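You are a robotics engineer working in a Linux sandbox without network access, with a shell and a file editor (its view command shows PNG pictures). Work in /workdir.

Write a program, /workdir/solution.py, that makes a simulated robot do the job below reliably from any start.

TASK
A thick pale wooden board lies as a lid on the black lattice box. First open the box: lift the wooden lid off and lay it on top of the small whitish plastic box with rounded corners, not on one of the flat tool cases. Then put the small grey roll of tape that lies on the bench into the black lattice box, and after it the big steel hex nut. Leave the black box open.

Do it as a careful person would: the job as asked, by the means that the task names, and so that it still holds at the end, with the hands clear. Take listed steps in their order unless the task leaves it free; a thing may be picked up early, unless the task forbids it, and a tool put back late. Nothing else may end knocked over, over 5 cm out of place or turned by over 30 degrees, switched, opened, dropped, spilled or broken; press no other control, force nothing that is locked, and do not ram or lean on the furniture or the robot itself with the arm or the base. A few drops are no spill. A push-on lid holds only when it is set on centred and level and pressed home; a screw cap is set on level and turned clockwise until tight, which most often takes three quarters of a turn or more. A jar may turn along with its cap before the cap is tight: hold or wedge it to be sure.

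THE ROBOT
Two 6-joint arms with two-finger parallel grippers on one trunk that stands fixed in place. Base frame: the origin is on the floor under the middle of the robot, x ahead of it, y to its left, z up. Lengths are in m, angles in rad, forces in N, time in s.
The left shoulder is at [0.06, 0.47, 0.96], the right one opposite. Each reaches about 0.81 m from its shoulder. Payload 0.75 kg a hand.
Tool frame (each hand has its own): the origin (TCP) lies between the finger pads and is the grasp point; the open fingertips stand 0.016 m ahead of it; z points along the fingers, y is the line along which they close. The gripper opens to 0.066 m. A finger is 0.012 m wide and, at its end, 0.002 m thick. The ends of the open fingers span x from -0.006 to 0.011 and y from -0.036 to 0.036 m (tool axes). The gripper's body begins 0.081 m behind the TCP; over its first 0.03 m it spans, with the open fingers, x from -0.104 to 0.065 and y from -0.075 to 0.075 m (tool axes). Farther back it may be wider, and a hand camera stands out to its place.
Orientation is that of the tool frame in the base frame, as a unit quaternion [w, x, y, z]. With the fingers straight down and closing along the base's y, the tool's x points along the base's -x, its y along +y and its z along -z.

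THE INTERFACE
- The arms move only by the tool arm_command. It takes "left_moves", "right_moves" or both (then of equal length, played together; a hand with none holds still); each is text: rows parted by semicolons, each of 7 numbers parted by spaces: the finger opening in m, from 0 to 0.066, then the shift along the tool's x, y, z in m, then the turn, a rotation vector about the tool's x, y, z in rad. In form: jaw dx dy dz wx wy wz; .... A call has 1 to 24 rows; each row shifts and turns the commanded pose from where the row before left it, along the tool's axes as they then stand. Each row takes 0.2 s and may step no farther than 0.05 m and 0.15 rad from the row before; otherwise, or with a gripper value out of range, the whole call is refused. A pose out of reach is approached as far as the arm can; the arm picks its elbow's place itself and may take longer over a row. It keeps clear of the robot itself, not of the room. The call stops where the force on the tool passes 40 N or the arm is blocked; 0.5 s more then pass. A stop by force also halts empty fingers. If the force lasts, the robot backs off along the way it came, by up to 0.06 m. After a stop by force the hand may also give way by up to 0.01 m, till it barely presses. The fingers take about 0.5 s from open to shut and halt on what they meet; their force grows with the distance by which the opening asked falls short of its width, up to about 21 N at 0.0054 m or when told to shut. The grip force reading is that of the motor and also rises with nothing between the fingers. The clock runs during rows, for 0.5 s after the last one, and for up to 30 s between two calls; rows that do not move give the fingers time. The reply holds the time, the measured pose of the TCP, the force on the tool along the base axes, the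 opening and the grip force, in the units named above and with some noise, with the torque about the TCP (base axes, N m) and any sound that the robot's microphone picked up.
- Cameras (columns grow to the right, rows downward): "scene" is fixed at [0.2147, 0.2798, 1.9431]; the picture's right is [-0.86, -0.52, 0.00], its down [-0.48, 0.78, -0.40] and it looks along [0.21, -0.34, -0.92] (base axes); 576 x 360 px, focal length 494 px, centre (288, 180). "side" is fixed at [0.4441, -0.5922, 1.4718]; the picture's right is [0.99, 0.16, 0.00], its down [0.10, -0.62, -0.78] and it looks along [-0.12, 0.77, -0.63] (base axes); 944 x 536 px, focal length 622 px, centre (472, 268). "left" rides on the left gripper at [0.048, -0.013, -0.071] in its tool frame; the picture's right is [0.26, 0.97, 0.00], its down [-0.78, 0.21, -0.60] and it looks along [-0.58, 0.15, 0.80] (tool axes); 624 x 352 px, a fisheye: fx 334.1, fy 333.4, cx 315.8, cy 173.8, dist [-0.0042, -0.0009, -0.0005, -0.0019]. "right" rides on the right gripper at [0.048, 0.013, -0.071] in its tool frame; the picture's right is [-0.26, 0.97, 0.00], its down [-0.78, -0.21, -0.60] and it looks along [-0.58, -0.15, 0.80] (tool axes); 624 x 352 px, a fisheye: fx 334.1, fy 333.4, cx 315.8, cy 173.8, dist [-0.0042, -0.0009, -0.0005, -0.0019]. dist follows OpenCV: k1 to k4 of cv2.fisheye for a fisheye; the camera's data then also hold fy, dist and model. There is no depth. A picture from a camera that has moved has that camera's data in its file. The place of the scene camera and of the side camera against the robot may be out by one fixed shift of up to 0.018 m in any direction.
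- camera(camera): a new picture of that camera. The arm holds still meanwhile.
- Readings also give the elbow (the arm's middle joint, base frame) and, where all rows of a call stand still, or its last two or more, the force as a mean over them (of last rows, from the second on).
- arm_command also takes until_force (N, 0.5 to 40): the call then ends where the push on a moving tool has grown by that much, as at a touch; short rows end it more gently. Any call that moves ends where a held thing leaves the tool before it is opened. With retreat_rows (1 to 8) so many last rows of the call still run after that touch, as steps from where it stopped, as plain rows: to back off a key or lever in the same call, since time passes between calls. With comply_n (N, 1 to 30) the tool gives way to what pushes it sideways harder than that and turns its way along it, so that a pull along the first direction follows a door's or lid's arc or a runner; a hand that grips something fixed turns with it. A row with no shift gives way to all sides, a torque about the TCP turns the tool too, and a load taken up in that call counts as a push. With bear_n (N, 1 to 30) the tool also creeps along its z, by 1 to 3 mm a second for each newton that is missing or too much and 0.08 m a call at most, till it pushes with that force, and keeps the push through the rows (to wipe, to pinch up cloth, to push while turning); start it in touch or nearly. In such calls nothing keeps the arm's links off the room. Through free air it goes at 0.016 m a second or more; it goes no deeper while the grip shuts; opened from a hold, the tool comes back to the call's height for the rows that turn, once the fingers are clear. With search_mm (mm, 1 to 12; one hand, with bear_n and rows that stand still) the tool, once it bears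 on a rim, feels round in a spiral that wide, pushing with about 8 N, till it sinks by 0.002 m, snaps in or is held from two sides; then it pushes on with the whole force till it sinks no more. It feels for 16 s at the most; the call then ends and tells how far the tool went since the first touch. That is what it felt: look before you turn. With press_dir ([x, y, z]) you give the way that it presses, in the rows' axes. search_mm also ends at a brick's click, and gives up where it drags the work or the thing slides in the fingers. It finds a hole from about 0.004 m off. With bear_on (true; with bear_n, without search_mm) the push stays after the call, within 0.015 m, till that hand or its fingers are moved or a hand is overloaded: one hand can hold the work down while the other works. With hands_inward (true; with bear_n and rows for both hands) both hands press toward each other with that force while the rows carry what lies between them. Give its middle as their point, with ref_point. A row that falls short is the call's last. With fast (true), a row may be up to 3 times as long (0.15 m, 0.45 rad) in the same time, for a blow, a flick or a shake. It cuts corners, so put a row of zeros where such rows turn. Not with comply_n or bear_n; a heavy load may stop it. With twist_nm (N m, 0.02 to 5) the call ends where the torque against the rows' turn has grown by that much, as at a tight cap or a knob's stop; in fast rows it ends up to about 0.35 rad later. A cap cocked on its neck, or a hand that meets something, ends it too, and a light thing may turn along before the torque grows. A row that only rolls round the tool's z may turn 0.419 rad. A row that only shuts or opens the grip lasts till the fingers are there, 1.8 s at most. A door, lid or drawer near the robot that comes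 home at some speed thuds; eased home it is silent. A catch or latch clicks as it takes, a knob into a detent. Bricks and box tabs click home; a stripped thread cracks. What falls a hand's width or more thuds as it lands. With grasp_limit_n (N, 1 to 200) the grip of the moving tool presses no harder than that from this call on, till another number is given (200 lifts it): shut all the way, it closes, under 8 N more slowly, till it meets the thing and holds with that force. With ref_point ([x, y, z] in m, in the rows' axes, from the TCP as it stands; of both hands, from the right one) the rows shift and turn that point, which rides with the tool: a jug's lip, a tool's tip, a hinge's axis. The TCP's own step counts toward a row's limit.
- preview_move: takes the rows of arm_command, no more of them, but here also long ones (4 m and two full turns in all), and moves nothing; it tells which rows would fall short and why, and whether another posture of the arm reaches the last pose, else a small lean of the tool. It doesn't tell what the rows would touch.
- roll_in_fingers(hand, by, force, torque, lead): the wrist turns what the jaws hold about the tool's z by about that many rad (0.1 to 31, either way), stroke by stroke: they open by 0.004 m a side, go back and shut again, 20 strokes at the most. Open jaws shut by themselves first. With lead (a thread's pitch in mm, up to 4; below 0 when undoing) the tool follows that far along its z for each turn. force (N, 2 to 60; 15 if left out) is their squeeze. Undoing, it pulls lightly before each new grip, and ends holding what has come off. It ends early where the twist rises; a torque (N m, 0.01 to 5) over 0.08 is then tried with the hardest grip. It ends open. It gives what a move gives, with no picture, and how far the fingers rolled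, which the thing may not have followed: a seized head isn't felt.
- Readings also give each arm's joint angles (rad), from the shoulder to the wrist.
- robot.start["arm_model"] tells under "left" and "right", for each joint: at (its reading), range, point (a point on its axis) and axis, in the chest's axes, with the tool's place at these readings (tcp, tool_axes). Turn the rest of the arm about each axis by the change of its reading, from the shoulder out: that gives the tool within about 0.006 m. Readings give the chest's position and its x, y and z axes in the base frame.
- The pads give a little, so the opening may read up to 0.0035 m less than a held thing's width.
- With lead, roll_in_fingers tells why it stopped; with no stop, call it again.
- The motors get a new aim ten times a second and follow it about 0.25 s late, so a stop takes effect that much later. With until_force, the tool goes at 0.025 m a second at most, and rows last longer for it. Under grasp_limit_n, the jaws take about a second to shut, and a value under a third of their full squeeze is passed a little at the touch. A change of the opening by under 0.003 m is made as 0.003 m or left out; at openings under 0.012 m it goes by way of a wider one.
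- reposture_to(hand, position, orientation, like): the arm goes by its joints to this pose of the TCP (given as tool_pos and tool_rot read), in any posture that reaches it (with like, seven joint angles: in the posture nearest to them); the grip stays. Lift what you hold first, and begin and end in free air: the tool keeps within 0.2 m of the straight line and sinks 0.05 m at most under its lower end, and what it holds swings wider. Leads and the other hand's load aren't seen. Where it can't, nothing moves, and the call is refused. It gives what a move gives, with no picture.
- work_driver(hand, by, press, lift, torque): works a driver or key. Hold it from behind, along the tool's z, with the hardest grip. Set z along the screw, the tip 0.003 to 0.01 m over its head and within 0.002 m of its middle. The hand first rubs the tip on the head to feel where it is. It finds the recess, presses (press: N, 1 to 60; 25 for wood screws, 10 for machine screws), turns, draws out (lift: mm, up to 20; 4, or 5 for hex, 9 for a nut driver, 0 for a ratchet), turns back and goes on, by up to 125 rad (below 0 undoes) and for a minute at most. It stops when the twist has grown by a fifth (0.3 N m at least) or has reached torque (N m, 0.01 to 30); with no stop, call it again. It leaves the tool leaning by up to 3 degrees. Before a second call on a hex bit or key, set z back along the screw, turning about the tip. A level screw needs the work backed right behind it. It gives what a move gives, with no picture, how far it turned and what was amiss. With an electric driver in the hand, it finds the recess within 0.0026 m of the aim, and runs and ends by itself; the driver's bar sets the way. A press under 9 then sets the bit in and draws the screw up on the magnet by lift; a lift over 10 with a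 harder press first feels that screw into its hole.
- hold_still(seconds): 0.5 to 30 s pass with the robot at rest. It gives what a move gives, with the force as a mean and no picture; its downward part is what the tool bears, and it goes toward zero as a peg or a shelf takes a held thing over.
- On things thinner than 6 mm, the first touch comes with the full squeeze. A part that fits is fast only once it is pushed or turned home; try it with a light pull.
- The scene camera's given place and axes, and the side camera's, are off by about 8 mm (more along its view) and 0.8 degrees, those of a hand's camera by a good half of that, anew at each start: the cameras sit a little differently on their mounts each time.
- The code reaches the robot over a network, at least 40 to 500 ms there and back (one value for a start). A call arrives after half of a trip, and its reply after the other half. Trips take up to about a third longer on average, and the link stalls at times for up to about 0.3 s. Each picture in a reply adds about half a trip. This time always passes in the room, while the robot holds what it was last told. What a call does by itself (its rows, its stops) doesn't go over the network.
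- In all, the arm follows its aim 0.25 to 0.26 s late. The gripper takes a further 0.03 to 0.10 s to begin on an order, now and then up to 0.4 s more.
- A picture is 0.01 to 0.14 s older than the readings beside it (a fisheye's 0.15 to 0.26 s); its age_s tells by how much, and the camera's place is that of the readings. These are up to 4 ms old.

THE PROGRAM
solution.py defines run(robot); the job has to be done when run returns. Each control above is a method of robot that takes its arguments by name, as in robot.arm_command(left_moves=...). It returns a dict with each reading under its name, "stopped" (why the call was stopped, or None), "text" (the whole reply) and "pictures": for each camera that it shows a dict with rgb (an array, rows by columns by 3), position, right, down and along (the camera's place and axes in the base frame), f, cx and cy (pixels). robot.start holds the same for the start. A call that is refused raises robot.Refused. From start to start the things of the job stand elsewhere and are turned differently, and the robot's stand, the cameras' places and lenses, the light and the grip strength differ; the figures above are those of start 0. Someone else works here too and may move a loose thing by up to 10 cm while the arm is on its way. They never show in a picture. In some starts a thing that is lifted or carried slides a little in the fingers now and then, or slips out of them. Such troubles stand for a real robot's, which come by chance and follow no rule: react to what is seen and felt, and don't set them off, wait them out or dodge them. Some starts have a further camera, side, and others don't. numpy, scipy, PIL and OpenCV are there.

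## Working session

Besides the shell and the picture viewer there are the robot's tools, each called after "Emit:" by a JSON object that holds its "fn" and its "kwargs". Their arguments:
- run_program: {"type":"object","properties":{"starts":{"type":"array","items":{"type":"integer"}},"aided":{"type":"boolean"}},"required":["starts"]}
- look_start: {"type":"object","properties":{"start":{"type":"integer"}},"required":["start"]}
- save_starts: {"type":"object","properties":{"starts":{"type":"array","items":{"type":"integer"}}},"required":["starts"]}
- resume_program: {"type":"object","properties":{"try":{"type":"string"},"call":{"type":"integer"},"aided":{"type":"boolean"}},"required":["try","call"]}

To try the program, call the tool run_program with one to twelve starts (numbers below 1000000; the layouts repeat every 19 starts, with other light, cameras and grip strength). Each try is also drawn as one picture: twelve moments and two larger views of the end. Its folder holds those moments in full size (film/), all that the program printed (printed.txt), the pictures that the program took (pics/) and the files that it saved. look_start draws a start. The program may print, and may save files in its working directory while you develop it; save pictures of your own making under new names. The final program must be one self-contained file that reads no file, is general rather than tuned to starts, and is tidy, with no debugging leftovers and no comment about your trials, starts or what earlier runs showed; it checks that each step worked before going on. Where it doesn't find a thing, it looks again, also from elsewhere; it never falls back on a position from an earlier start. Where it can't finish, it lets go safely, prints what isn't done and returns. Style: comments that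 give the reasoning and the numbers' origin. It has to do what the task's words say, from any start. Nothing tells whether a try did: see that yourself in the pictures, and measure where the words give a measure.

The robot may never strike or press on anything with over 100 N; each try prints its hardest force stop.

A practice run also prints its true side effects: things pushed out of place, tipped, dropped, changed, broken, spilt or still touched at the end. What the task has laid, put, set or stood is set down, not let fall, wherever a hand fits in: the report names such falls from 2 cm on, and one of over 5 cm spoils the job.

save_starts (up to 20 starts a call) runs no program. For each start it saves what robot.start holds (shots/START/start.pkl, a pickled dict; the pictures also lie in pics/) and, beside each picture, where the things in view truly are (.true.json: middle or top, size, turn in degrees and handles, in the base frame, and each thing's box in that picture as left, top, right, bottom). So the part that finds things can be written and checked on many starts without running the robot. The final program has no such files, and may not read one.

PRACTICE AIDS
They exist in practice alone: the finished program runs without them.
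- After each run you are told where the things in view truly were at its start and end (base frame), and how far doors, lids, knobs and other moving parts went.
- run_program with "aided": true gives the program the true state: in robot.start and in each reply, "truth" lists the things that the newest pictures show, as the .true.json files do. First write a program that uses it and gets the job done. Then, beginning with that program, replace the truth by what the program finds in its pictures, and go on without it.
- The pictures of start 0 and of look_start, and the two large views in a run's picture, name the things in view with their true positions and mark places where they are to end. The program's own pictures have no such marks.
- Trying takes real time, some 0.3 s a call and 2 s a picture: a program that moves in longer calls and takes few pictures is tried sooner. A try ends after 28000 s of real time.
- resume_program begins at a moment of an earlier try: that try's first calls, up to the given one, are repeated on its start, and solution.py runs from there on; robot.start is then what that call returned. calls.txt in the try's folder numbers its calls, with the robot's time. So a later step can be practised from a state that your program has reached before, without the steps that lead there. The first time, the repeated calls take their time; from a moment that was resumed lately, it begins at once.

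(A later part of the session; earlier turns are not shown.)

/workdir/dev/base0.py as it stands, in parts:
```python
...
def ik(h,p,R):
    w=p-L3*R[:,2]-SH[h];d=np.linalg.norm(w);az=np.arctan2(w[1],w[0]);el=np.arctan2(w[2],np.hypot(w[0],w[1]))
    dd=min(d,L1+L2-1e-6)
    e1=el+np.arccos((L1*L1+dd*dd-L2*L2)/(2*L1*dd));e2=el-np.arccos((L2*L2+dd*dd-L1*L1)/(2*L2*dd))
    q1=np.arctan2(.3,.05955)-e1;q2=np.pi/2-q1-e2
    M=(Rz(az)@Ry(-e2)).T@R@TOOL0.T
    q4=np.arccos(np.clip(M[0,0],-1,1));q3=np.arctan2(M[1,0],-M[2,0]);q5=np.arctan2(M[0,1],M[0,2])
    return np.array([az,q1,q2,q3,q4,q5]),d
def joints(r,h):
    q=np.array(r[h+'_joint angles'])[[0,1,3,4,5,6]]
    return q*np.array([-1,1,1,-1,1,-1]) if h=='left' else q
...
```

View /workdir/runs/011_start16/film.png

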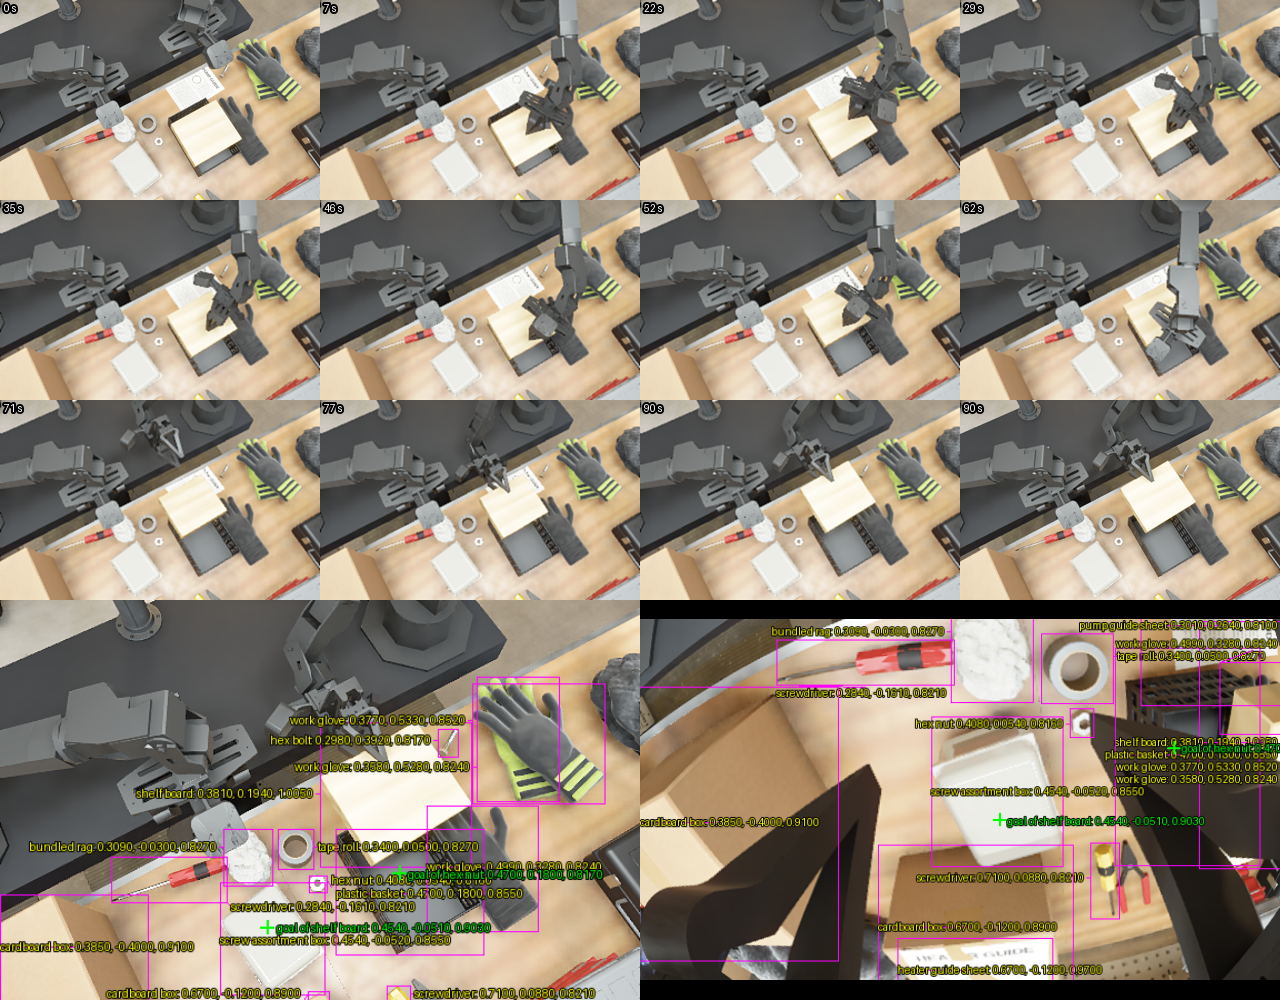

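```bash
cd /workdir; ls runs/*/log.pkl; cat > dev/t3.py <<'E'
import sys,pickle,numpy as np
exec(open('/workdir/dev/base0.py').read())
for f in sys.argv[1:]:
    L=pickle.load(open(f,'rb')); prev={}
    print(f)
    for name,kw,r in L:
        if name!='arm_command' or r['stopped']: continue
        for h in('left','right'):
            if h+'_moves' not in kw: continue
            qc,_=ik(h,*kw['cmd'][h]); qm=joints(r,h)
            if h in prev: print(h[0],'dq',np.round(qc-prev[h],2),'err',np.round((qm-qc)*1000).astype(int),'q',np.round(qc,2))
            prev[h]=qc
E
python dev/t3.py runs/010_start16/log.pkl runs/011_start16/log.pkl runs/008_start10/log.pkl | cut -c1-170
```

```text
runs/002_start0/log.pkl
runs/003_start16/log.pkl
runs/004_start16/log.pkl
runs/005_start16/log.pkl
runs/006_start16/log.pkl
runs/007_start16/log.pkl
runs/008_start10/log.pkl
runs/009_start16/log.pkl
runs/010_start16/log.pkl
runs/011_start16/log.pkl
runs/010_start16/log.pkl
l dq [ 0.    0.09  0.2  -0.12 -0.25  0.2 ] err [  1 -18 -15 -10  11  -4] q [-0.45  0.28  1.74 -0.62  0.77 -2.25]
l dq [ 0.02  0.04 -0.06  0.01  0.03 -0.  ] err [ -7 -28   3 -15   5  -2] q [-0.43  0.32  1.67 -0.61  0.79 -2.26]
l dq [ 0.01  0.04 -0.06  0.01  0.03 -0.  ] err [-10 -28   2 -16   5   1] q [-0.42  0.36  1.61 -0.6   0.82 -2.26]
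l dq [-0.03 -0.08  0.13 -0.02 -0.05  0.  ] err [ 11  -7 -27 -15  -1  -3] q [-0.45  0.28  1.74 -0.62  0.77 -2.25]
l dq [-0.02 -0.04  0.06 -0.01 -0.02 -0.  ] err [ 13  -7 -27 -11  -1  -3] q [-0.46  0.24  1.79 -0.62  0.74 -2.26]
l dq [-0.02 -0.04  0.06 -0.01 -0.02 -0.  ] err [ 16  -9 -26 -13  -3   0] q [-0.48  0.2   1.85 -0.63  0.72 -2.26]
l dq [ 0.   -0.1  -0.2   0.14  0.26 -0.21] err [  4  22  19  -6 -12   7] q [-0.48  0.1   1.65 -0.49  0.97 -2.47]
l dq [ 0.02  0.04 -0.05 -0.01  0.02  2.86] err [  0 -12  11  -3   1   2] q [-0.46  0.14  1.6  -0.49  0.99  0.39]
l dq [ 0.02  0.03 -0.04 -0.    0.01  2.14] err [  1 -10   5  -1   9   1] q [-0.44  0.17  1.56 -0.5   1.01  2.53]
l dq [-0.    0.09  0.2  -0.13 -0.25  0.2 ] err [  3 -25 -12 -12  12  11] q [-0.44  0.27  1.76 -0.63  0.76  2.74]
l dq [ 0.02  0.04 -0.06  0.01  0.03 -0.  ] err [ -5 -31   3 -22   5  14] q [-0.43  0.31  1.7  -0.62  0.78  2.73]
l dq [ 0.01  0.04 -0.06  0.01  0.03 -0.  ] err [ -9 -29   3 -23   3  16] q [-0.41  0.35  1.63 -0.61  0.81  2.73]
l dq [-0.03 -0.08  0.13 -0.02 -0.05  0.01] err [ 13 -11 -27 -17   1  13] q [-0.44  0.27  1.76 -0.63  0.76  2.74]
l dq [-0.02 -0.04  0.06 -0.01 -0.02 -0.  ] err [ 16 -13 -23 -19  -1  18] q [-0.46  0.23  1.82 -0.63  0.73  2.74]
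l dq [-0.02 -0.04  0.06 -0.01 -0.02 -0.  ] err [ 16 -15 -24 -18  -1  19] q [-0.48  0.19  1.87 -0.64  0.71  2.73]
l dq [ 0.   -0.1  -0.2   0.15  0.25 -0.22] err [ 7 20 10 -3  0 11] q [-0.48  0.09  1.68 -0.49  0.97  2.52]
l dq [ 0.03  0.1  -0.14  0.    0.05 -1.57] err [ -1 -14  14   1   3  12] q [-0.45  0.18  1.54 -0.49  1.01  0.95]
l dq [-0.    0.09  0.2  -0.13 -0.25  0.2 ] err [  3 -23 -18  -8  19   3] q [-0.45  0.27  1.74 -0.62  0.77  1.15]
l dq [ 0.02  0.04 -0.06  0.01  0.03 -0.  ] err [ -7 -33  -1 -12  12   1] q [-0.43  0.31  1.68 -0.61  0.79  1.15]
l dq [ 0.01  0.04 -0.06  0.01  0.03 -0.  ] err [-10 -32   0 -15  12   0] q [-0.42  0.36  1.61 -0.6   0.82  1.14]
l dq [-0.03 -0.08  0.13 -0.02 -0.05  0.  ] err [ 12 -13 -29 -10   5   1] q [-0.45  0.27  1.74 -0.62  0.77  1.15]
l dq [-0.02 -0.04  0.06 -0.01 -0.02 -0.  ] err [ 15 -14 -30  -7   4   2] q [-0.46  0.23  1.8  -0.62  0.74  1.15]
l dq [-0.02 -0.04  0.06 -0.01 -0.02 -0.  ] err [ 16 -15 -28 -10   2   5] q [-0.48  0.19  1.85 -0.63  0.72  1.14]
l dq [ 0.   -0.1  -0.2   0.14  0.26 -0.21] err [  9  25  13 -10  -1  17] q [-0.48  0.09  1.66 -0.49  0.97  0.93]
l dq [-0.13  0.45 -0.8   0.49  0.77 -0.33] err [  7 -14  14 -10  -7   8] q [-0.62  0.54  0.86  0.    1.74  0.61]
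l dq [ 0.   -0.    0.32  0.   -0.32 -0.  ] err [  5 -22 -13  -7  11   7] q [-0.62  0.54  1.18  0.    1.42  0.61]
l dq [ 0.02  0.05 -0.08 -0.    0.04  0.02] err [ -8 -27  -4  -3  13  -3] q [-0.6   0.59  1.1   0.    1.45  0.62]
l dq [ 0.02  0.05 -0.09  0.    0.04  0.02] err [-12 -24  -7  -3  15  -4] q [-0.58  0.64  1.    0.    1.49  0.64]
l dq [-0.03 -0.1   0.18 -0.   -0.08 -0.03] err [ 14 -13 -28   5   3  12] q [-0.62  0.54  1.18  0.    1.42  0.61]
l dq [-0.02 -0.05  0.08 -0.   -0.03 -0.02] err [ 15 -14 -29   9   2  12] q [-0.63  0.5   1.26  0.    1.39  0.59]
l dq [-0.02 -0.04  0.07  0.   -0.03 -0.02] err [ 17 -14 -28   9   2  11] q [-0.65  0.45  1.33  0.    1.36  0.57]
l dq [ 0.   -0.02 -0.28 -0.    0.31 -0.  ] err [ 6  5 12  2 -2  9] q [-0.65  0.43  1.05 -0.    1.66  0.57]
runs/011_start16/log.pkl
l dq [ 0.    0.39  0.07  0.04 -0.03 -0.46] err [  0 -21 -16   6  20  20] q [-1.57  0.38  2.37  1.54  1.47 -1.18]
l dq [ 0.21 -0.   -0.02  0.19 -0.08  0.02] err [ -2 -14  -5   0  13   8] q [-1.36  0.38  2.35  1.73  1.39 -1.16]
l dq [0. 0. 0. 0. 0. 0.] err [  2 -10  -7   0   7  15] q [-1.36  0.38  2.35  1.73  1.39 -1.16]
l dq [ 0.   -0.07  0.   -0.01 -0.01  0.07] err [  2  37  -8 -10   3  14] q [-1.36  0.31  2.35  1.71  1.38 -1.09]
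l dq [ 0.   -0.07 -0.   -0.01 -0.01  0.07] err [  2  37  -6 -11   2  15] q [-1.36  0.24  2.35  1.7   1.37 -1.01]
l dq [ 0.   -0.1  -0.01 -0.02 -0.01  0.11] err [  2  36   2 -12   2  13] q [-1.36  0.14  2.33  1.68  1.36 -0.9 ]
l dq [-0.   -0.09 -0.03 -0.03 -0.01  0.11] err [  0  37   3 -15   6  10] q [-1.36  0.06  2.3   1.65  1.35 -0.79]
runs/008_start10/log.pkl
l dq [-0.    0.14  0.    0.03 -0.11  0.09] err [ -76 -373  549  239 -123  413] q [-0.45  1.15  0.2  -0.63  1.86 -1.54]
l dq [ 0.02  0.   -0.    0.   -0.    0.  ] err [ -71 -359  519  244 -119  409] q [-0.43  1.15  0.2  -0.63  1.86 -1.54]
l dq [0.02 0.   0.   0.   0.   0.  ] err [ -69 -345  477  239  -98  404] q [-0.41  1.15  0.2  -0.63  1.86 -1.54]
l dq [-0.04  0.    0.    0.    0.    0.  ] err [ -51 -379  556  242 -137  416] q [-0.45  1.15  0.2  -0.63  1.86 -1.54]
l dq [-0.02 -0.    0.    0.   -0.   -0.  ] err [ -54 -406  605  249 -165  420] q [-0.47  1.15  0.2  -0.63  1.86 -1.54]
l dq [-0.02 -0.   -0.    0.    0.    0.  ] err [ -55 -424  636  254 -175  427] q [-0.49  1.15  0.2  -0.63  1.86 -1.54]
l dq [ 0.04  0.   -0.    0.    0.   -0.  ] err [ -74 -389  575  242 -142  421] q [-0.45  1.15  0.2  -0.63  1.86 -1.54]
l dq [ 0.   -0.14  0.   -0.03  0.11 -0.09] err [ -97 -161   91  221  103  311] q [-0.45  1.01  0.2  -0.66  1.98 -1.63]
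l dq [-0.38  0.    0.    1.32  0.    0.13] err [-164 -506  934  165 -466 -145] q [-0.83  1.01  0.2   0.66  1.98 -1.51]
l dq [ 0.    0.14 -0.   -0.03 -0.11 -0.09] err [-127 -600 1114  238 -561 -228] q [-0.83  1.15  0.2   0.63  1.86 -1.6 ]
l dq [ 0.02 -0.   -0.    0.    0.    0.  ] err [-123 -597 1114  239 -561 -225] q [-0.81  1.15  0.2   0.63  1.86 -1.6 ]
l dq [0.02 0.   0.   0.   0.   0.  ] err [-117 -586 1081  231 -555 -209] q [-0.79  1.15  0.2   0.63  1.86 -1.6 ]
l dq [-0.04  0.    0.    0.   -0.    0.  ] err [-120 -586 1109  234 -557 -223] q [-0.83  1.15  0.2   0.63  1.86 -1.6 ]
l dq [-0.02  0.   -0.   -0.    0.    0.  ] err [-125 -586 1126  239 -557 -237] q [-0.85  1.15  0.2   0.63  1.86 -1.6 ]
l dq [-0.02 -0.    0.    0.    0.    0.  ] err [-127 -586 1149  246 -561 -249] q [-0.87  1.15  0.2   0.63  1.86 -1.6 ]
l dq [0.04 0.   0.   0.   0.   0.  ] err [-127 -586 1140  245 -566 -242] q [-0.83  1.15  0.2   0.63  1.86 -1.6 ]
l dq [-0.   -0.14 -0.    0.03  0.11  0.09] err [-166 -508  959  179 -477 -157] q [-0.83  1.01  0.2   0.66  1.98 -1.51]
l dq [ 0.18 -0.55  0.95 -0.6  -1.08  2.92] err [ -49 -396  561  -25 -274  369] q [-0.65  0.46  1.15  0.06  0.9   1.41]
l dq [ 0.02  0.02 -0.04 -0.06  0.06  0.16] err [ -56 -403  567   -9 -269  354] q [-0.64  0.48  1.1   0.    0.95  1.57]
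l dq [-0.    0.06  0.23  0.   -0.29 -0.  ] err [  -3 -325  459 -105 -241  485] q [-0.64  0.53  1.34  0.    0.66  1.57]
l dq [ 0.02  0.    0.   -0.   -0.    0.  ] err [  -2 -319  459 -113 -239  499] q [-0.62  0.53  1.34  0.    0.66  1.57]
l dq [ 0.02  0.   -0.   -0.    0.    0.  ] err [   2 -314  444 -129 -234  516] q [-0.6   0.53  1.34  0.    0.66  1.57]
l dq [-0.04  0.   -0.    0.    0.    0.  ] err [   7 -312  461 -106 -246  492] q [-0.64  0.53  1.34  0.    0.66  1.57]
l dq [-0.02  0.    0.   -0.   -0.    0.  ] err [   1 -316  477  -86 -258  469] q [-0.66  0.53  1.34  0.    0.66  1.57]
l dq [-0.02 -0.   -0.    0.    0.    0.  ] err [  -5 -318  494  -75 -262  457] q [-0.68  0.53  1.34  0.    0.66  1.57]
l dq [ 0.04 -0.    0.    0.   -0.   -0.  ] err [  -9 -318  477  -96 -248  478] q [-0.64  0.53  1.34  0.    0.66  1.57]
l dq [ 0.   -0.06 -0.23 -0.    0.29  0.  ] err [ -49 -363  562  -14 -263  366] q [-0.64  0.48  1.1   0.    0.95  1.57]
l dq [ 0.2   0.53 -0.91 -0.69  0.99 -3.32] err [ -124  -904  1456   160 -1186  4803] q [-0.44  1.01  0.2  -0.69  1.94 -1.74]
l dq [-0.01 -0.   -0.    0.03  0.03  0.11] err [ -114  -902  1446   128 -1206  4695] q [-0.45  1.01  0.2  -0.66  1.98 -1.63]
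l dq [ 0.    0.14  0.    0.03 -0.11  0.09] err [ -250  -942  1565    63 -1360  4602] q [-0.45  1.15  0.2  -0.63  1.86 -1.54]
l dq [ 0.02  0.   -0.   -0.    0.    0.  ] err [ -279  -942  1617    64 -1381  4593] q [-0.43  1.15  0.2  -0.63  1.86 -1.54]
l dq [ 0.02 -0.    0.    0.    0.    0.  ] err [ -315  -977  1661    94 -1395  4532] q [-0.41  1.15  0.2  -0.63  1.86 -1.54]
l dq [-0.04  0.   -0.   -0.    0.   -0.  ] err [ -259  -949  1589    68 -1374  4600] q [-0.45  1.15  0.2  -0.63  1.86 -1.54]
l dq [-0.02  0.    0.   -0.   -0.    0.  ] err [ -237  -934  1566    71 -1364  4596] q [-0.47  1.15  0.2  -0.63  1.86 -1.54]
l dq [-0.02  0.    0.   -0.    0.    0.  ] err [ -212  -897  1514    80 -1348  4607] q [-0.49  1.15  0.2  -0.63  1.86 -1.54]
l dq [ 0.04  0.   -0.   -0.    0.   -0.  ] err [ -263  -928  1591    96 -1369  4554] q [-0.45  1.15  0.2  -0.63  1.86 -1.54]
l dq [ 0.   -0.14  0.   -0.03  0.11 -0.09] err [ -139  -894  1463   179 -1210  4625] q [-0.45  1.01  0.2  -0.66  1.98 -1.63]
```

```bash
cd /workdir/dev; cat > p1_arm.py <<'E'
import numpy as np
import cv2
from scipy.spatial.transform import Rotation

UP = np.array([0.0, 0.0, 1.0])
OPEN = 0.066    # widest finger opening
TIP = 0.016     # the fingertips stand this far ahead of the TCP


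def unit(azimuth):
    return np.array([np.cos(azimuth), np.sin(azimuth), 0.0])


def turn(vector):
    return Rotation.from_rotvec(vector).as_matrix()


def turn_of(matrix):
    return Rotation.from_matrix(matrix).as_rotvec()


def tool_axes(azimuth, tilt, roll=0.0):
    """Fingers tilted from straight down toward an azimuth, then rolled about themselves."""
    return turn([0, 0, azimuth]) @ turn([0, -tilt, 0]) @ np.diag([-1.0, 1, -1]) @ turn([0, 0, roll])


# ---------------------------------------------------------------- the arms

# Link lengths and joint ranges of robot.start["arm_model"], the ranges less a margin.
SHOULDER = {"left": np.array([0.06, 0.47, 0.96]), "right": np.array([0.06, -0.47, 0.96])}
UPPER_ARM = np.array([0.05955, 0.0, 0.3])
FOREARM, HAND = 0.3, 0.1997
STRETCH = 0.595     # farthest use of the 0.606 m from shoulder to wrist
JOINT_LOW = np.array([-2.9, -1.7, 0.0, -2.95, 0.2, -2.95])
JOINT_HIGH = np.array([2.9, 1.2, 2.9, 2.95, 2.12, 2.95])
FLANGE = np.array([[0, 0, 1.0], [0, 1, 0], [-1, 0, 0]])


def forward(side, q):
    """TCP and tool axes at these joint angles."""
    axes = turn([0, 0, q[0]]) @ turn([0, q[1], 0])
    place = SHOULDER[side] + axes @ UPPER_ARM
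    axes = axes @ turn([0, q[2] - np.pi / 2, 0])
    place = place + FOREARM * axes[:, 0]
    axes = axes @ turn([q[3], 0, 0]) @ turn([0, q[4], 0]) @ turn([q[5], 0, 0])
    return place + HAND * axes[:, 0], axes @ FLANGE


def inverse(side, place, axes):
    """Joint angles (elbow up, wrist bent forward) for a pose, and whether they reach it."""
    wrist = place - HAND * axes[:, 2] - SHOULDER[side]
    upper, full = np.linalg.norm(UPPER_ARM), np.linalg.norm(wrist)
    span = np.clip(full, 0.1, STRETCH)
    waist = np.arctan2(wrist[1], wrist[0])
    rise = np.arctan2(wrist[2], np.hypot(*wrist[:2]))
    upper_rise = rise + np.arccos((upper**2 + span**2 - FOREARM**2) / (2 * upper * span))
    fore_rise = rise - np.arccos((FOREARM**2 + span**2 - upper**2) / (2 * FOREARM * span))
    shoulder = np.arctan2(UPPER_ARM[2], UPPER_ARM[0]) - upper_rise
    m = (turn([0, 0, waist]) @ turn([0, -fore_rise, 0])).T @ axes @ FLANGE.T
    q = np.array([waist, shoulder, np.pi / 2 - shoulder - fore_rise, np.arctan2(m[1, 0], -m[2, 0]),
                  np.arccos(np.clip(m[0, 0], -1, 1)), np.arctan2(m[0, 1], m[0, 2])])
    inside = np.clip(q, JOINT_LOW, JOINT_HIGH)
    return inside, bool(span == full and np.all(inside == q))


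class Arm:
    """One arm, led along straight lines.

    Friction leaves each soft joint behind its command by a nearly fixed angle, which makes a
    centimetre and more at the fingers. So each joint is commanded ahead by that lag, on the side
    it is turning to, and the lag is learnt anew from every move through free air.
    """

    def __init__(self, robot, side):
        self.robot, self.side = robot, side
        self.jaw = OPEN
        lag = np.array([0.003, 0.017, 0.012, 0.006, 0.007, 0.004])
        self.lag = {1: lag, -1: -lag}
        self.read(robot.start)
        self.take_over()

    def read(self, reply):
        self.reply = reply
        self.place = np.array(reply[self.side + "_tool_pos"], float)
        self.axes = Rotation.from_quat(np.roll(reply[self.side + "_tool_rot"], -1)).as_matrix()
        self.opening = reply[self.side + "_opening"]
        self.q = inverse(self.side, self.place, self.axes)[0]

    def take_over(self):
        """At the start and after a stop, the robot's aim is the pose that it reads."""
        self.aim = self.goal = (self.place, self.axes)
        self.lead = np.zeros(6)

    def send(self, poses, **options):
        """Play these commanded poses as rows; False if the robot stopped on the way."""
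        for first in range(0, len(poses), 24):
            rows = []
            for place, axes in poses[first:first + 24]:
                back = self.aim[1].T
                rows.append([self.jaw, *(back @ (place - self.aim[0])), *turn_of(back @ axes)])
                self.aim = (place, axes)
            text = "; ".join(" ".join("%.6f" % v for v in row) for row in rows)
            self.read(self.robot.arm_command(**{self.side + "_moves": text}, **options))
            if self.reply["stopped"] or any("reach" in key for key in self.reply):
                print("%s arm stopped: %s" % (self.side, self.reply["stopped"] or "out of reach"))
                self.take_over()
                return False
        return True

    def move(self, *stations, step=0.04, swing=0.12, free=True, **options):
        """Go through the stations (TCP, axes), with rows of at most step m and swing rad."""
        way, last = [], self.goal
        for place, axes in stations:
            # The hand turns as the joints would take it, which keeps the wrist in its ranges.
            q0, q1 = inverse(self.side, *last)[0], inverse(self.side, place, axes)[0]
            count = int(max(np.linalg.norm(place - last[0]) / step, np.abs(q1 - q0).max() / swing)) + 1
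            small = turn_of(last[1].T @ axes)
            for u in np.arange(1, count + 1) / count:
                between = (last[1] @ turn(u * small) if np.abs(q1 - q0)[3:].max() < 1.0
                           else forward(self.side, q0 + u * (q1 - q0))[1])
                way.append(inverse(self.side, last[0] + u * (place - last[0]), between)[0])
            last = (place, axes)
        begin = self.q if free else inverse(self.side, *self.goal)[0]
        poses, before, sense = [], begin.copy(), np.zeros(6, int)
        for q in way:
            for j in np.flatnonzero(np.abs(q - before) > 0.002):
                sense[j] = 1 if q[j] > before[j] else -1
                self.lead[j], before[j] = self.lag[sense[j]][j], q[j]
            poses += split(poses[-1] if poses else self.aim, forward(self.side, q + self.lead))
        self.goal = last
        if not self.send(poses, **options):
            return False
        if free:
            seen = way[-1] + self.lead - self.q
            for j in np.flatnonzero(sense):
                self.lag[sense[j]][j] = np.clip(seen[j], -0.05, 0.05)
        return True

    def settle(self, within=0.002, tries=3):
        """Repeat the last goal, with the lag just learnt, till the reading agrees with it."""
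        for _ in range(tries):
            if np.linalg.norm(self.place - self.goal[0]) < within or not self.move(self.goal):
                break

    def grip(self, jaw, **options):
        self.jaw = jaw
        return self.send([self.aim] * 3, **options)


def split(start, end):
    """Poses from start to end in steps that a row allows (0.05 m, 0.15 rad)."""
    shift, spin = end[0] - start[0], turn_of(start[1].T @ end[1])
    count = int(max(np.linalg.norm(shift) / 0.049, np.linalg.norm(spin) / 0.147)) + 1
    return [(start[0] + u * shift, start[1] @ turn(u * spin)) for u in np.arange(1, count + 1) / count]
E
cat > dbg.py <<'E'

import pickle
np.set_printoptions(precision=4,suppress=True,linewidth=200)
class Rec:
    def __init__(s,robot):
        s.r=robot; s.start=robot.start; s.Refused=robot.Refused; s.log=[('start',{},robot.start)]; s.tag=''
    def __getattr__(s,n):
        def f(**kw):
            r=getattr(s.r,n)(**kw); s.log.append((n,dict(kw,tag=s.tag),r)); return r
        return f
    def save(s): pickle.dump(s.log,open('log.pkl','wb'))
def truth(r): return {t['name']:t for t in r['truth']}
def show(a,tag=''):
    r=a.reply
    print('%6.1f %-10s'%(r['clock'],tag),a.side[0],a.place,'err',np.round((a.place-a.goal[0])*1000,1),'rot',np.round(np.degrees(turn_of(a.axes@a.goal[1].T)),1),'F',r[a.side+'_wrist_force'],'jaw',a.opening,r[a.side+'_grip_force'],r.get('sound') or '')
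E
cat > e8.py <<'E'
rad=np.radians
def run(robot):
    robot=Rec(robot)
    try:
        L,R=Arm(robot,'left'),Arm(robot,'right')
        T={}
        def tr(cam='scene',tag=''):
            robot.tag=tag; T.update(truth(robot.camera(camera=cam))); print('   ',tag,[(T[k]['centre'],T[k]['yaw'],T[k]['tilt']) for k in('shelf board','plastic basket','screw assortment box') if k in T])
        parkL=(np.array([.24,.56,1.14]),tool_axes(.46,0)); parkR=(np.array([.2,-.52,1.14]),tool_axes(-.35,0))
        L.move(parkL); show(L); R.move(parkR); show(R); tr(tag='park'); robot.camera(camera='side')
        k=np.array(T['plastic basket']['centre']); c=np.array(T['shelf board']['centre']); w=np.array(T['screw assortment box']['centre'])
        u=unit(rad(T['plastic basket']['yaw'])); u=u if u@unit(.6)<0 else -u
        d=c-SHOULDER['left']; az=np.arctan2(d[1],d[0])
        A=tool_axes(az,rad(5)); L.move((c+.15*UP-.1*unit(az),A)); show(L); tr('left','over')
        A=tool_axes(az,rad(25)); top=c+.02*UP-TIP*A[:,2]
        L.jaw=0; L.move((top+.05*UP,A),(top+.012*UP,A),step=.025); show(L); L.settle(); show(L)
        L.move((top-.008*UP,A),step=.005,free=False); show(L,'press')
        s=.075-(c-k)@u
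        L.move((top-.008*UP+s*u,A),step=.008,free=False); show(L,'drag'); tr()
        L.move((top+.06*UP+s*u,A),step=.015,free=False); L.jaw=OPEN; L.move((top+.2*UP+s*u,A),parkL); tr(tag='dragged')
        c=np.array(T['shelf board']['centre']); by=rad(T['shelf board']['yaw'])
        az=rad(35 if abs(u[1])>.7 else 22); f=unit(az)
        ex=min(.08/abs(np.cos(az-by)),.07/abs(np.sin(az-by)))
        A=tool_axes(az,rad(82),rad(-90)); p=c-f*(ex-(.032 if abs(u[1])>.7 else .026)+TIP)
        print(inverse('right',p,A),inverse('right',p-.06*f,A))
        R.move((np.array([.24,-.25,1.14]),tool_axes(.8,0)),(p-.06*f+.15*UP,A)); show(R); tr('right','high')
        R.move((p-.06*f,A),step=.025); show(R); R.settle(); show(R,'pre'); tr('right','pre'); tr(); robot.camera(camera='side')
        R.move((p,A),step=.01); show(R); R.settle(); show(R,'in'); tr('right','in')
        R.grip(0); show(R,'shut'); tr('right','shut'); tr()
        R.move((p+.04*UP,A),step=.008); show(R,'lift'); R.settle(); show(R); tr('right','lift');tr(); robot.camera(camera='side')
        c2=np.array(T['shelf board']['centre']); rel=R.axes.T@(c2-R.place); print('rel',rel)
        az2=rad(-3); A2=tool_axes(az2,rad(84),rad(-90)); g=w.copy(); g[2]=.92; g+=np.array([-.012,.012,0]); p2=g-A2@rel
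        print(inverse('right',p2,A2))
        R.move((p2+.04*UP,A2),step=.02,swing=.07); show(R,'carry'); R.settle(); show(R); tr('right','carry'); tr(); robot.camera(camera='side')
        R.move((p2-.002*UP,A2),step=.006,free=False); show(R,'down'); tr(); tr('right','down'); robot.camera(camera='side')
        R.grip(.055); R.grip(OPEN); show(R,'open'); tr(); robot.camera(camera='side')
        R.move((p2-.002*UP-.06*unit(az2),A2),step=.008,free=False); show(R,'back'); tr('right','back')
        R.move((p2+.2*UP-.06*unit(az2),A2),(np.array([.24,-.25,1.14]),tool_axes(.8,0)),parkR); show(R); tr(tag='end'); robot.camera(camera='side')
        print(R.lag,L.lag)
    finally: robot.save()
E
cat p1_arm.py dbg.py e8.py > ../solution.py; cd ..; python - <<'E'
import pickle,numpy as np
for s in range(19):
    d=pickle.load(open(f'shots/{s}/start.pkl','rb')); p=d['pictures']['scene']
    print(s,np.round(p['position'],2),np.round(p['along'],2),p['f'],p['rgb'].shape, d['left_tool_pos'],d['right_tool_pos'])
for h in('left','right'): print(d['arm_model'][h]['range'])
E
```

```text
0 [0.21 0.28 1.94] [ 0.21 -0.34 -0.92] 494.5 (360, 576, 3) [0.3222, 0.7248, 1.0734] [0.2643, -0.1201, 1.0862]
1 [ 0.57 -0.01  1.79] [-0.32  0.07 -0.94] 463.0 (360, 576, 3) [0.2844, 0.2113, 1.1567] [0.2763, -0.0874, 1.0858]
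2 [0.15 0.29 1.97] [ 0.2  -0.36 -0.91] 494.5 (360, 576, 3) [0.3231, 0.7231, 1.0765] [0.3141, -0.1632, 1.0871]
3 [ 0.55 -0.16  1.75] [-0.28  0.24 -0.93] 494.5 (360, 576, 3) [0.2905, 0.2033, 1.1161] [0.2719, -0.1001, 1.0859]
4 [0.25 0.43 1.86] [ 0.11 -0.45 -0.89] 494.5 (360, 576, 3) [0.2352, 0.6735, 1.1158] [0.2831, -0.0631, 1.0854]
5 [0.18 0.1  1.76] [ 0.21 -0.02 -0.98] 418.0 (360, 576, 3) [0.3401, 0.244, 1.0871] [0.2864, -0.0467, 1.0852]
6 [ 0.51 -0.2   1.75] [-0.16  0.3  -0.94] 486.0 (360, 576, 3) [0.2859, 0.2087, 1.1356] [0.2788, -0.0805, 1.0859]
7 [ 0.61 -0.11  1.76] [-0.29  0.19 -0.94] 494.5 (360, 576, 3) [0.2781, 0.2194, 1.1433] [0.2873, -0.0418, 1.0848]
8 [0.54 0.18 1.94] [-0.18 -0.17 -0.97] 474.6 (360, 576, 3) [0.3328, 0.7126, 1.072] [0.3169, -0.1572, 1.0867]
9 [0.25 0.08 1.78] [ 0.1  -0.02 -0.99] 411.7 (360, 576, 3) [0.3067, 0.178, 1.0864] [0.2876, -0.0383, 1.0847]
10 [ 0.39 -0.14  1.8 ] [-0.    0.18 -0.98] 494.5 (360, 576, 3) [0.2983, 0.1912, 1.0873] [0.2704, -0.1051, 1.0856]
11 [0.34 0.03 1.78] [-0.02  0.07 -1.  ] 494.5 (360, 576, 3) [0.3295, 0.2586, 1.0868] [0.2839, -0.0588, 1.0847]
12 [0.23 0.12 1.76] [ 0.11 -0.05 -0.99] 491.7 (360, 576, 3) [0.2738, 0.2251, 1.1601] [0.2896, -0.0251, 1.0849]
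13 [0.07 0.31 1.9 ] [ 0.34 -0.28 -0.9 ] 494.5 (360, 576, 3) [0.283, 0.7585, 1.0737] [0.2826, -0.0643, 1.0857]
14 [0.2  0.14 1.8 ] [ 0.13 -0.13 -0.98] 478.1 (360, 576, 3) [0.3647, 0.2812, 1.0861] [0.2811, -0.0717, 1.0856]
15 [0.24 0.52 1.91] [ 0.21 -0.54 -0.81] 494.5 (360, 576, 3) [0.3175, 0.7283, 1.071] [0.2629, -0.1221, 1.0866]
16 [ 0.57 -0.01  1.72] [-0.28  0.16 -0.95] 494.5 (360, 576, 3) [0.2935, 0.199, 1.1321] [0.2871, -0.04, 1.0848]
17 [ 0.29 -0.05  1.83] [-0.01  0.11 -0.99] 440.3 (360, 576, 3) [0.3084, 0.1747, 1.0863] [0.2808, -0.0732, 1.0855]
18 [0.51 0.01 1.78] [-0.25 -0.01 -0.97] 428.0 (360, 576, 3) [0.3173, 0.1584, 1.0866] [0.2749, -0.0917, 1.1091]
[[-3.05433, 3.05433], [-1.81514, 1.22173], [0.0, 0.0], [0.03491, 3.10669], [-3.05433, 3.05433], [-1.8326, 2.19911], [-3.05433, 3.05433]]
[[-3.05433, 3.05433], [-1.81514, 1.22173], [0.0, 0.0], [0.03491, 3.10669], [-3.05433, 3.05433], [-1.8326, 2.19911], [-3.05433, 3.05433]]
```

```bash
cd /workdir/dev; python - <<'E'
exec(open('p1_arm.py').read()); np.set_printoptions(precision=2,suppress=True); rad=np.radians
for p,az in (([.40,.16,.92],22),([.34,.14,.92],22),([.46,0,.92],35),([.40,-.2,.92],-3),([.32,-.13,.92],-3),([.49,-.21,.92],-3),([.44,0,.92],-3),([.48,-.04,.92],-3),([.33,-.1,.92],-40),([.45,-.0,.92],-40)):
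  for roll in(-90,90):
    print(p,az,roll,inverse('right',np.array(p),tool_axes(rad(az),rad(82),rad(roll))))
print(inverse('right',np.array([.24,-.25,1.14]),tool_axes(.8,0)))
print(inverse('right',np.array([.2,-.52,1.14]),tool_axes(-.35,0)))
print(inverse('left',np.array([.24,.56,1.14]),tool_axes(.46,0)))
E
```

```text
[0.4, 0.16, 0.92] 22 -90 (array([ 1.3 ,  1.09,  0.81, -1.65,  0.9 ,  0.31]), True)
[0.4, 0.16, 0.92] 22 90 (array([ 1.3 ,  1.09,  0.81, -1.65,  0.9 , -2.83]), True)
[0.34, 0.14, 0.92] 22 -90 (array([ 1.39,  0.95,  1.1 , -1.71,  1.01,  0.48]), True)
[0.34, 0.14, 0.92] 22 90 (array([ 1.39,  0.95,  1.1 , -1.71,  1.01, -2.66]), True)
[0.46, 0, 0.92] 35 -90 (array([ 0.98,  0.63,  1.76, -2.59,  0.75,  1.2 ]), True)
[0.46, 0, 0.92] 35 90 (array([ 0.98,  0.63,  1.76, -2.59,  0.75, -1.94]), True)
[0.4, -0.2, 0.92] -3 -90 (array([ 1.1 ,  0.4 ,  2.25, -1.88,  1.25,  1.1 ]), True)
[0.4, -0.2, 0.92] -3 90 (array([ 1.1 ,  0.4 ,  2.25, -1.88,  1.25, -2.04]), True)
[0.32, -0.13, 0.92] -3 -90 (array([ 1.39,  0.48,  2.08, -1.6 ,  1.39,  0.98]), True)
[0.32, -0.13, 0.92] -3 90 (array([ 1.39,  0.48,  2.08, -1.6 ,  1.39, -2.16]), True)
[0.49, -0.21, 0.92] -3 -90 (array([ 0.86,  0.48,  2.08, -2.07,  1.1 ,  1.06]), True)
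[0.49, -0.21, 0.92] -3 90 (array([ 0.86,  0.48,  2.08, -2.07,  1.1 , -2.08]), True)
[0.44, 0, 0.92] -3 -90 (array([ 1.21,  0.85,  1.31, -1.63,  1.24,  0.58]), True)
[0.44, 0, 0.92] -3 90 (array([ 1.21,  0.85,  1.31, -1.63,  1.24, -2.57]), True)
[0.48, -0.04, 0.92] -3 -90 (array([ 1.1 ,  0.79,  1.43, -1.71,  1.16,  0.65]), True)
[0.48, -0.04, 0.92] -3 90 (array([ 1.1 ,  0.79,  1.43, -1.71,  1.16, -2.49]), True)
[0.33, -0.1, 0.92] -40 -90 (array([ 1.34,  0.84,  1.33, -1.18,  1.86,  0.69]), True)
[0.33, -0.1, 0.92] -40 90 (array([ 1.34,  0.84,  1.33, -1.18,  1.86, -2.45]), True)
[0.45, -0.0, 0.92] -40 -90 (array([ 1.19,  1.2 ,  0.58, -1.36,  1.85,  0.26]), False)
[0.45, -0.0, 0.92] -40 90 (array([ 1.19,  1.2 ,  0.58, -1.36,  1.85, -2.88]), False)
(array([ 0.89, -0.22,  1.54,  0.  ,  1.82,  0.09]), True)
(array([-0.34, -0.64,  1.86,  0.  ,  1.93,  0.01]), True)
(array([ 0.46, -0.48,  1.76,  0.  ,  1.86,  0.  ]), True)
```

Emit:
{"fn": "run_program", "kwargs": {"starts": [6,0], "aided": true}}

```text
start 6: the program ran to its end; ended at 68 s after 59 calls; force stops 0; side effects: none; picture: runs/012_start6/film.png
truly, at the start (base frame, m): shelf board middle [0.536, 0.118, 0.92], turned 2.0 degrees; screw assortment box middle [0.502, -0.117, 0.855], turned -92.0 degrees; tape roll middle [0.39, 0.05, 0.827], turned 0.0 degrees; plastic basket middle [0.536, 0.118, 0.855], turned -88.0 degrees; hex nut middle [0.311, 0.128, 0.816], turned 68.0 degrees; screwdriver middle [0.334, -0.161, 0.821], turned 80.0 degrees; bundled rag middle [0.359, -0.03, 0.827], turned 0.0 degrees; pump guide sheet middle [0.351, 0.264, 0.81], its own corners [[0.296, 0.17, 0.81], [0.416, 0.177, 0.81], [0.405, 0.357, 0.81], [0.285, 0.35, 0.811]], 100% lying open; hex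 bolt middle [0.348, 0.392, 0.817], turned 30.0 degrees; cardboard box middle [0.435, -0.4, 0.91], turned 2.0 degrees; work glove middle [0.549, 0.328, 0.824], turned 92.0 degrees; work glove middle [0.427, 0.533, 0.852], turned 100.0 degrees
truly, at the end (base frame, m): shelf board middle [0.565, 0.085, 0.92], turned 4.0 degrees; screw assortment box middle [0.502, -0.117, 0.855], turned -92.0 degrees; tape roll middle [0.39, 0.05, 0.827], turned 0.0 degrees; plastic basket middle [0.543, 0.119, 0.855], turned -87.0 degrees; hex nut middle [0.311, 0.128, 0.816], turned 68.0 degrees; cardboard box middle [0.435, -0.4, 0.91], turned 2.0 degrees; work glove middle [0.427, 0.533, 0.852], turned 100.0 degrees; work glove middle [0.408, 0.528, 0.824], turned 70.0 degrees; shopping bag middle [0.51, -0.655, 0.974]; hex bolt middle [0.348, 0.392, 0.817], turned 30.0 degrees; bundled rain hat middle [0.502, 0.762, 0.856], turned 20.0 degrees
9, 0.855], -87.0, 0), ([0.502, -0.117, 0.855], -92.0, 0)]
     [([0.565, 0.085, 0.92], 4.0, 0), ([0.543, 0.119, 0.855], -87.0, 0), ([0.502, -0.117, 0.855], -92.0, 0)]
  44.1 lift       r [0.4786 0.0273 0.9506] err [ 1.6 -1.2 -9.4] rot [-1.1  0.2  0.1] F [-2.1, 0.2, -9.7] jaw 0.0 20.6 
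  45.7            r [0.4773 0.0287 0.9602] err [0.3 0.2 0.2] rot [ 0.1 -0.3  0. ] F [-7.1, -13.0, 3.4] jaw 0.0 20.5 
    lift [([0.565, 0.085, 0.92], 4.0, 0), ([0.543, 0.119, 0.855], -87.0, 0), ([0.502, -0.117, 0.855], -92.0, 0)]
     [([0.565, 0.085, 0.92], 4.0, 0), ([0.543, 0.119, 0.855], -87.0, 0), ([0.502, -0.117, 0.855], -92.0, 0)]
rel [0.0042 0.0258 0.1086]
(array([ 1.2528,  0.5044,  1.8699, -1.6904,  1.3114,  0.8051]), True)
  49.1 carry      r [ 0.3856 -0.0954  1.0043] err [ 0.5 -0.1  7.3] rot [ 0.3 -0.8  0.1] F [6.6, 13.7, -6.7] jaw 0.0 20.5 
  51.5            r [ 0.3849 -0.0959  0.9971] err [-0.2 -0.6  0.1] rot [ 0.1  0.1 -0.2] F [2.4, 2.8, -8.3] jaw 0.0 20.4 
    carry [([0.565, 0.085, 0.92], 4.0, 0), ([0.543, 0.119, 0.855], -87.0, 0), ([0.502, -0.117, 0.855], -92.0, 0)]
     [([0.565, 0.085, 0.92], 4.0, 0), ([0.543, 0.119, 0.855], -87.0, 0), ([0.502, -0.117, 0.855], -92.0, 0)]
  54.1 down       r [ 0.3846 -0.097   0.9533] err [-0.5 -1.7 -1.7] rot [-0.2  0.  -0.4] F [2.4, 1.9, 5.0] jaw 0.0 20.6 
     [([0.565, 0.085, 0.92], 4.0, 0), ([0.543, 0.119, 0.855], -87.0, 0), ([0.502, -0.117, 0.855], -92.0, 0)]
    down [([0.565, 0.085, 0.92], 4.0, 0), ([0.543, 0.119, 0.855], -87.0, 0), ([0.502, -0.117, 0.855], -92.0, 0)]
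  57.5 open       r [ 0.3842 -0.097   0.9523] err [-0.9 -1.7 -2.7] rot [-0.  -0.1 -0.3] F [0.0, -2.9, 3.2] jaw 0.0655 0.1 
     [([0.565, 0.085, 0.92], 4.0, 0), ([0.543, 0.119, 0.855], -87.0, 0), ([0.502, -0.117, 0.855], -92.0, 0)]
  59.9 back       r [ 0.3265 -0.0937  0.955 ] err [ 1.4 -1.5 -0. ] rot [-0.1 -0.4 -0.3] F [4.4, 12.5, -8.9] jaw 0.0655 0.0 
    back [([0.565, 0.085, 0.92], 4.0, 0), ([0.543, 0.119, 0.855], -87.0, 0), ([0.502, -0.117, 0.855], -92.0, 0)]
  67.3            r [ 0.1981 -0.5213  1.1357] err [-1.9 -1.3 -4.3] rot [1.5 0.3 0. ] F [-6.7, 3.0, -7.9] jaw 0.0655 0.1 
    end [([0.565, 0.085, 0.92], 4.0, 0), ([0.543, 0.119, 0.855], -87.0, 0), ([0.502, -0.117, 0.855], -92.0, 0)]
{1: array([ 0.0037,  0.0135,  0.0104, -0.0215,  0.0069,  0.0078]), -1: array([ 0.0374, -0.0219, -0.0184, -0.0006,  0.    ,  0.0379])} {1: array([-0.0124,  0.0049,  0.0032,  0.0185,  0.0054, -0.0117]), -1: array([-0.0035, -0.0178, -0.0041,  0.002 , -0.0111, -0.0041])}

start 0: the program ran to its end; ended at 63 s after 57 calls; force stops 1, the hardest at 40 N; side effects: tape roll x1 on the floor; shelf board was dropped, not set down; shelf board was let fall 7 cm into its place; picture: runs/012_start0/film.png
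truly, at the start (base frame, m): shelf board middle [0.52, 0.13, 0.92], turned 90.0 degrees; screw assortment box middle [0.459, -0.217, 0.855], turned -176.0 degrees; tape roll middle [0.39, 0.0, 0.827], turned 0.0 degrees; plastic basket middle [0.52, 0.13, 0.855], turned 0.0 degrees; hex nut middle [0.473, 0.012, 0.816], turned -152.0 degrees; screwdriver middle [0.334, -0.211, 0.821], turned 80.0 degrees; bundled rag middle [0.359, -0.08, 0.827], turned 0.0 degrees; bundled rain hat middle [0.502, 0.712, 0.856], turned 20.0 degrees; work glove middle [0.427, 0.483, 0.852], turned 100.0 degrees; work glove middle [0.408, 0.478, 0.824], turned 70.0 degrees; parts list sheet middle [0.42, 0.97, 0.81], its own corners [[0.327, 0.835, 0.81], [0.527, 0.845, 0.81], [0.513, 1.105, 0.81], [0.313, 1.095, 0.81]], 100% lying open; cardboard box middle [0.435, -0.45, 0.91], turned 2.0 degrees; bottle middle [0.67, 0.83, 0.875], turned 0.0 degrees; box middle [0.61, 0.99, 0.89], turned 5.0 degrees; pump guide sheet middle [0.351, 0.214, 0.81], its own corners [[0.296, 0.12, 0.81], [0.416, 0.127, 0.81], [0.405, 0.307, 0.81], [0.285, 0.3, 0.811]], 100% lying open
truly, at the end (base frame, m): shelf board middle [0.426, -0.083, 0.841], turned 91.0 degrees; screw assortment box middle [0.458, -0.224, 0.855], turned 179.0 degrees; tape roll middle [0.233, 0.258, 0.022], turned 108.0 degrees; plastic basket middle [0.528, 0.129, 0.855], turned 2.0 degrees; hex nut middle [0.473, 0.012, 0.816], turned -152.0 degrees; cardboard box middle [0.435, -0.45, 0.91], turned 2.0 degrees; work glove middle [0.427, 0.483, 0.852], turned 100.0 degrees; work glove middle [0.408, 0.478, 0.824], turned 70.0 degrees; shopping bag middle [0.51, -0.705, 0.974]; hex bolt middle [0.348, 0.342, 0.817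], turned 30.0 degrees; bundled rain hat middle [0.502, 0.712, 0.856], turned 20.0 degrees
t arm stopped: stopped in row 1 (right hand): the force on the tool passed its limit at 40 N (the readings are from after the stop); the commanded pose is now the measured one
  41.8            r [0.4186 0.1089 0.9378] err [0. 0. 0.] rot [0. 0. 0.] F [-3.5, -7.9, -0.9] jaw 0.0405 17.2 
    lift [([0.483, 0.133, 0.928], 93.0, 7), ([0.53, 0.13, 0.855], 2.0, 0), ([0.459, -0.217, 0.855], -176.0, 0)]
     [([0.483, 0.133, 0.928], 93.0, 7), ([0.53, 0.13, 0.855], 2.0, 0), ([0.459, -0.217, 0.855], -176.0, 0)]
rel [ 0.0013 -0.0013  0.0694]
(array([ 1.1674,  0.3914,  2.2823, -1.8404,  1.3207,  1.1185]), True)
right arm stopped: stopped in row 12 (right hand): the held thing left the tool; the commanded pose is now the measured one
  45.6 carry      r [ 0.3927 -0.1187  0.9717] err [0. 0. 0.] rot [0. 0. 0.] F [-1.8, -2.7, 0.0] jaw 0.0 16.7 
  45.6            r [ 0.3927 -0.1187  0.9717] err [0. 0. 0.] rot [0. 0. 0.] F [-1.8, -2.7, 0.0] jaw 0.0 16.7 
    carry [([0.428, -0.083, 0.845], 91.0, 13), ([0.528, 0.129, 0.855], 2.0, 0), ([0.458, -0.224, 0.855], 179.0, 0)]
     [([0.428, -0.083, 0.845], 91.0, 12), ([0.528, 0.129, 0.855], 2.0, 0), ([0.458, -0.224, 0.855], 179.0, 0)]
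  49.6 down       r [ 0.3807 -0.2035  0.9277] err [ 2.7 -3.4  3.7] rot [ 1.  -0.5 -0. ] F [1.4, 3.9, 5.9] jaw 0.0 17.2 
     [([0.426, -0.083, 0.841], 91.0, 10), ([0.528, 0.129, 0.855], 2.0, 0), ([0.458, -0.224, 0.855], 179.0, 0)]
    down [([0.426, -0.083, 0.841], 91.0, 10), ([0.528, 0.129, 0.855], 2.0, 0), ([0.458, -0.224, 0.855], 179.0, 0)]
  52.8 open       r [ 0.3805 -0.2046  0.9264] err [ 2.5 -4.5  2.4] rot [ 0.9 -0.7 -0.2] F [0.0, 2.0, 4.7] jaw 0.066 0.0 
     [([0.426, -0.083, 0.841], 91.0, 10), ([0.528, 0.129, 0.855], 2.0, 0), ([0.458, -0.224, 0.855], 179.0, 0)]
  55.1 back       r [ 0.3184 -0.1947  0.9346] err [ 0.3  2.2 10.6] rot [ 2.3 -1.4  0.9] F [4.9, 12.9, -10.5] jaw 0.066 0.1 
    back [([0.426, -0.083, 0.841], 91.0, 10), ([0.528, 0.129, 0.855], 2.0, 0), ([0.458, -0.224, 0.855], 179.0, 0)]
  62.8            r [ 0.1952 -0.5245  1.1337] err [-4.8 -4.5 -6.3] rot [ 1.1  0.7 -1. ] F [-4.6, 3.1, -8.9] jaw 0.066 0.1 
    end [([0.426, -0.083, 0.841], 91.0, 10), ([0.528, 0.129, 0.855], 2.0, 0), ([0.458, -0.224, 0.855], 179.0, 0)]
{1: array([ 0.0082,  0.0092,  0.0151, -0.0236,  0.0085,  0.0208]), -1: array([ 0.0442, -0.05  , -0.0181, -0.0202,  0.0099,  0.0475])} {1: array([ 0.0159,  0.0183,  0.0101, -0.0024,  0.0083,  0.0083]), -1: array([ 0.0022, -0.04  , -0.0066, -0.0219, -0.0074,  0.0102])}
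```

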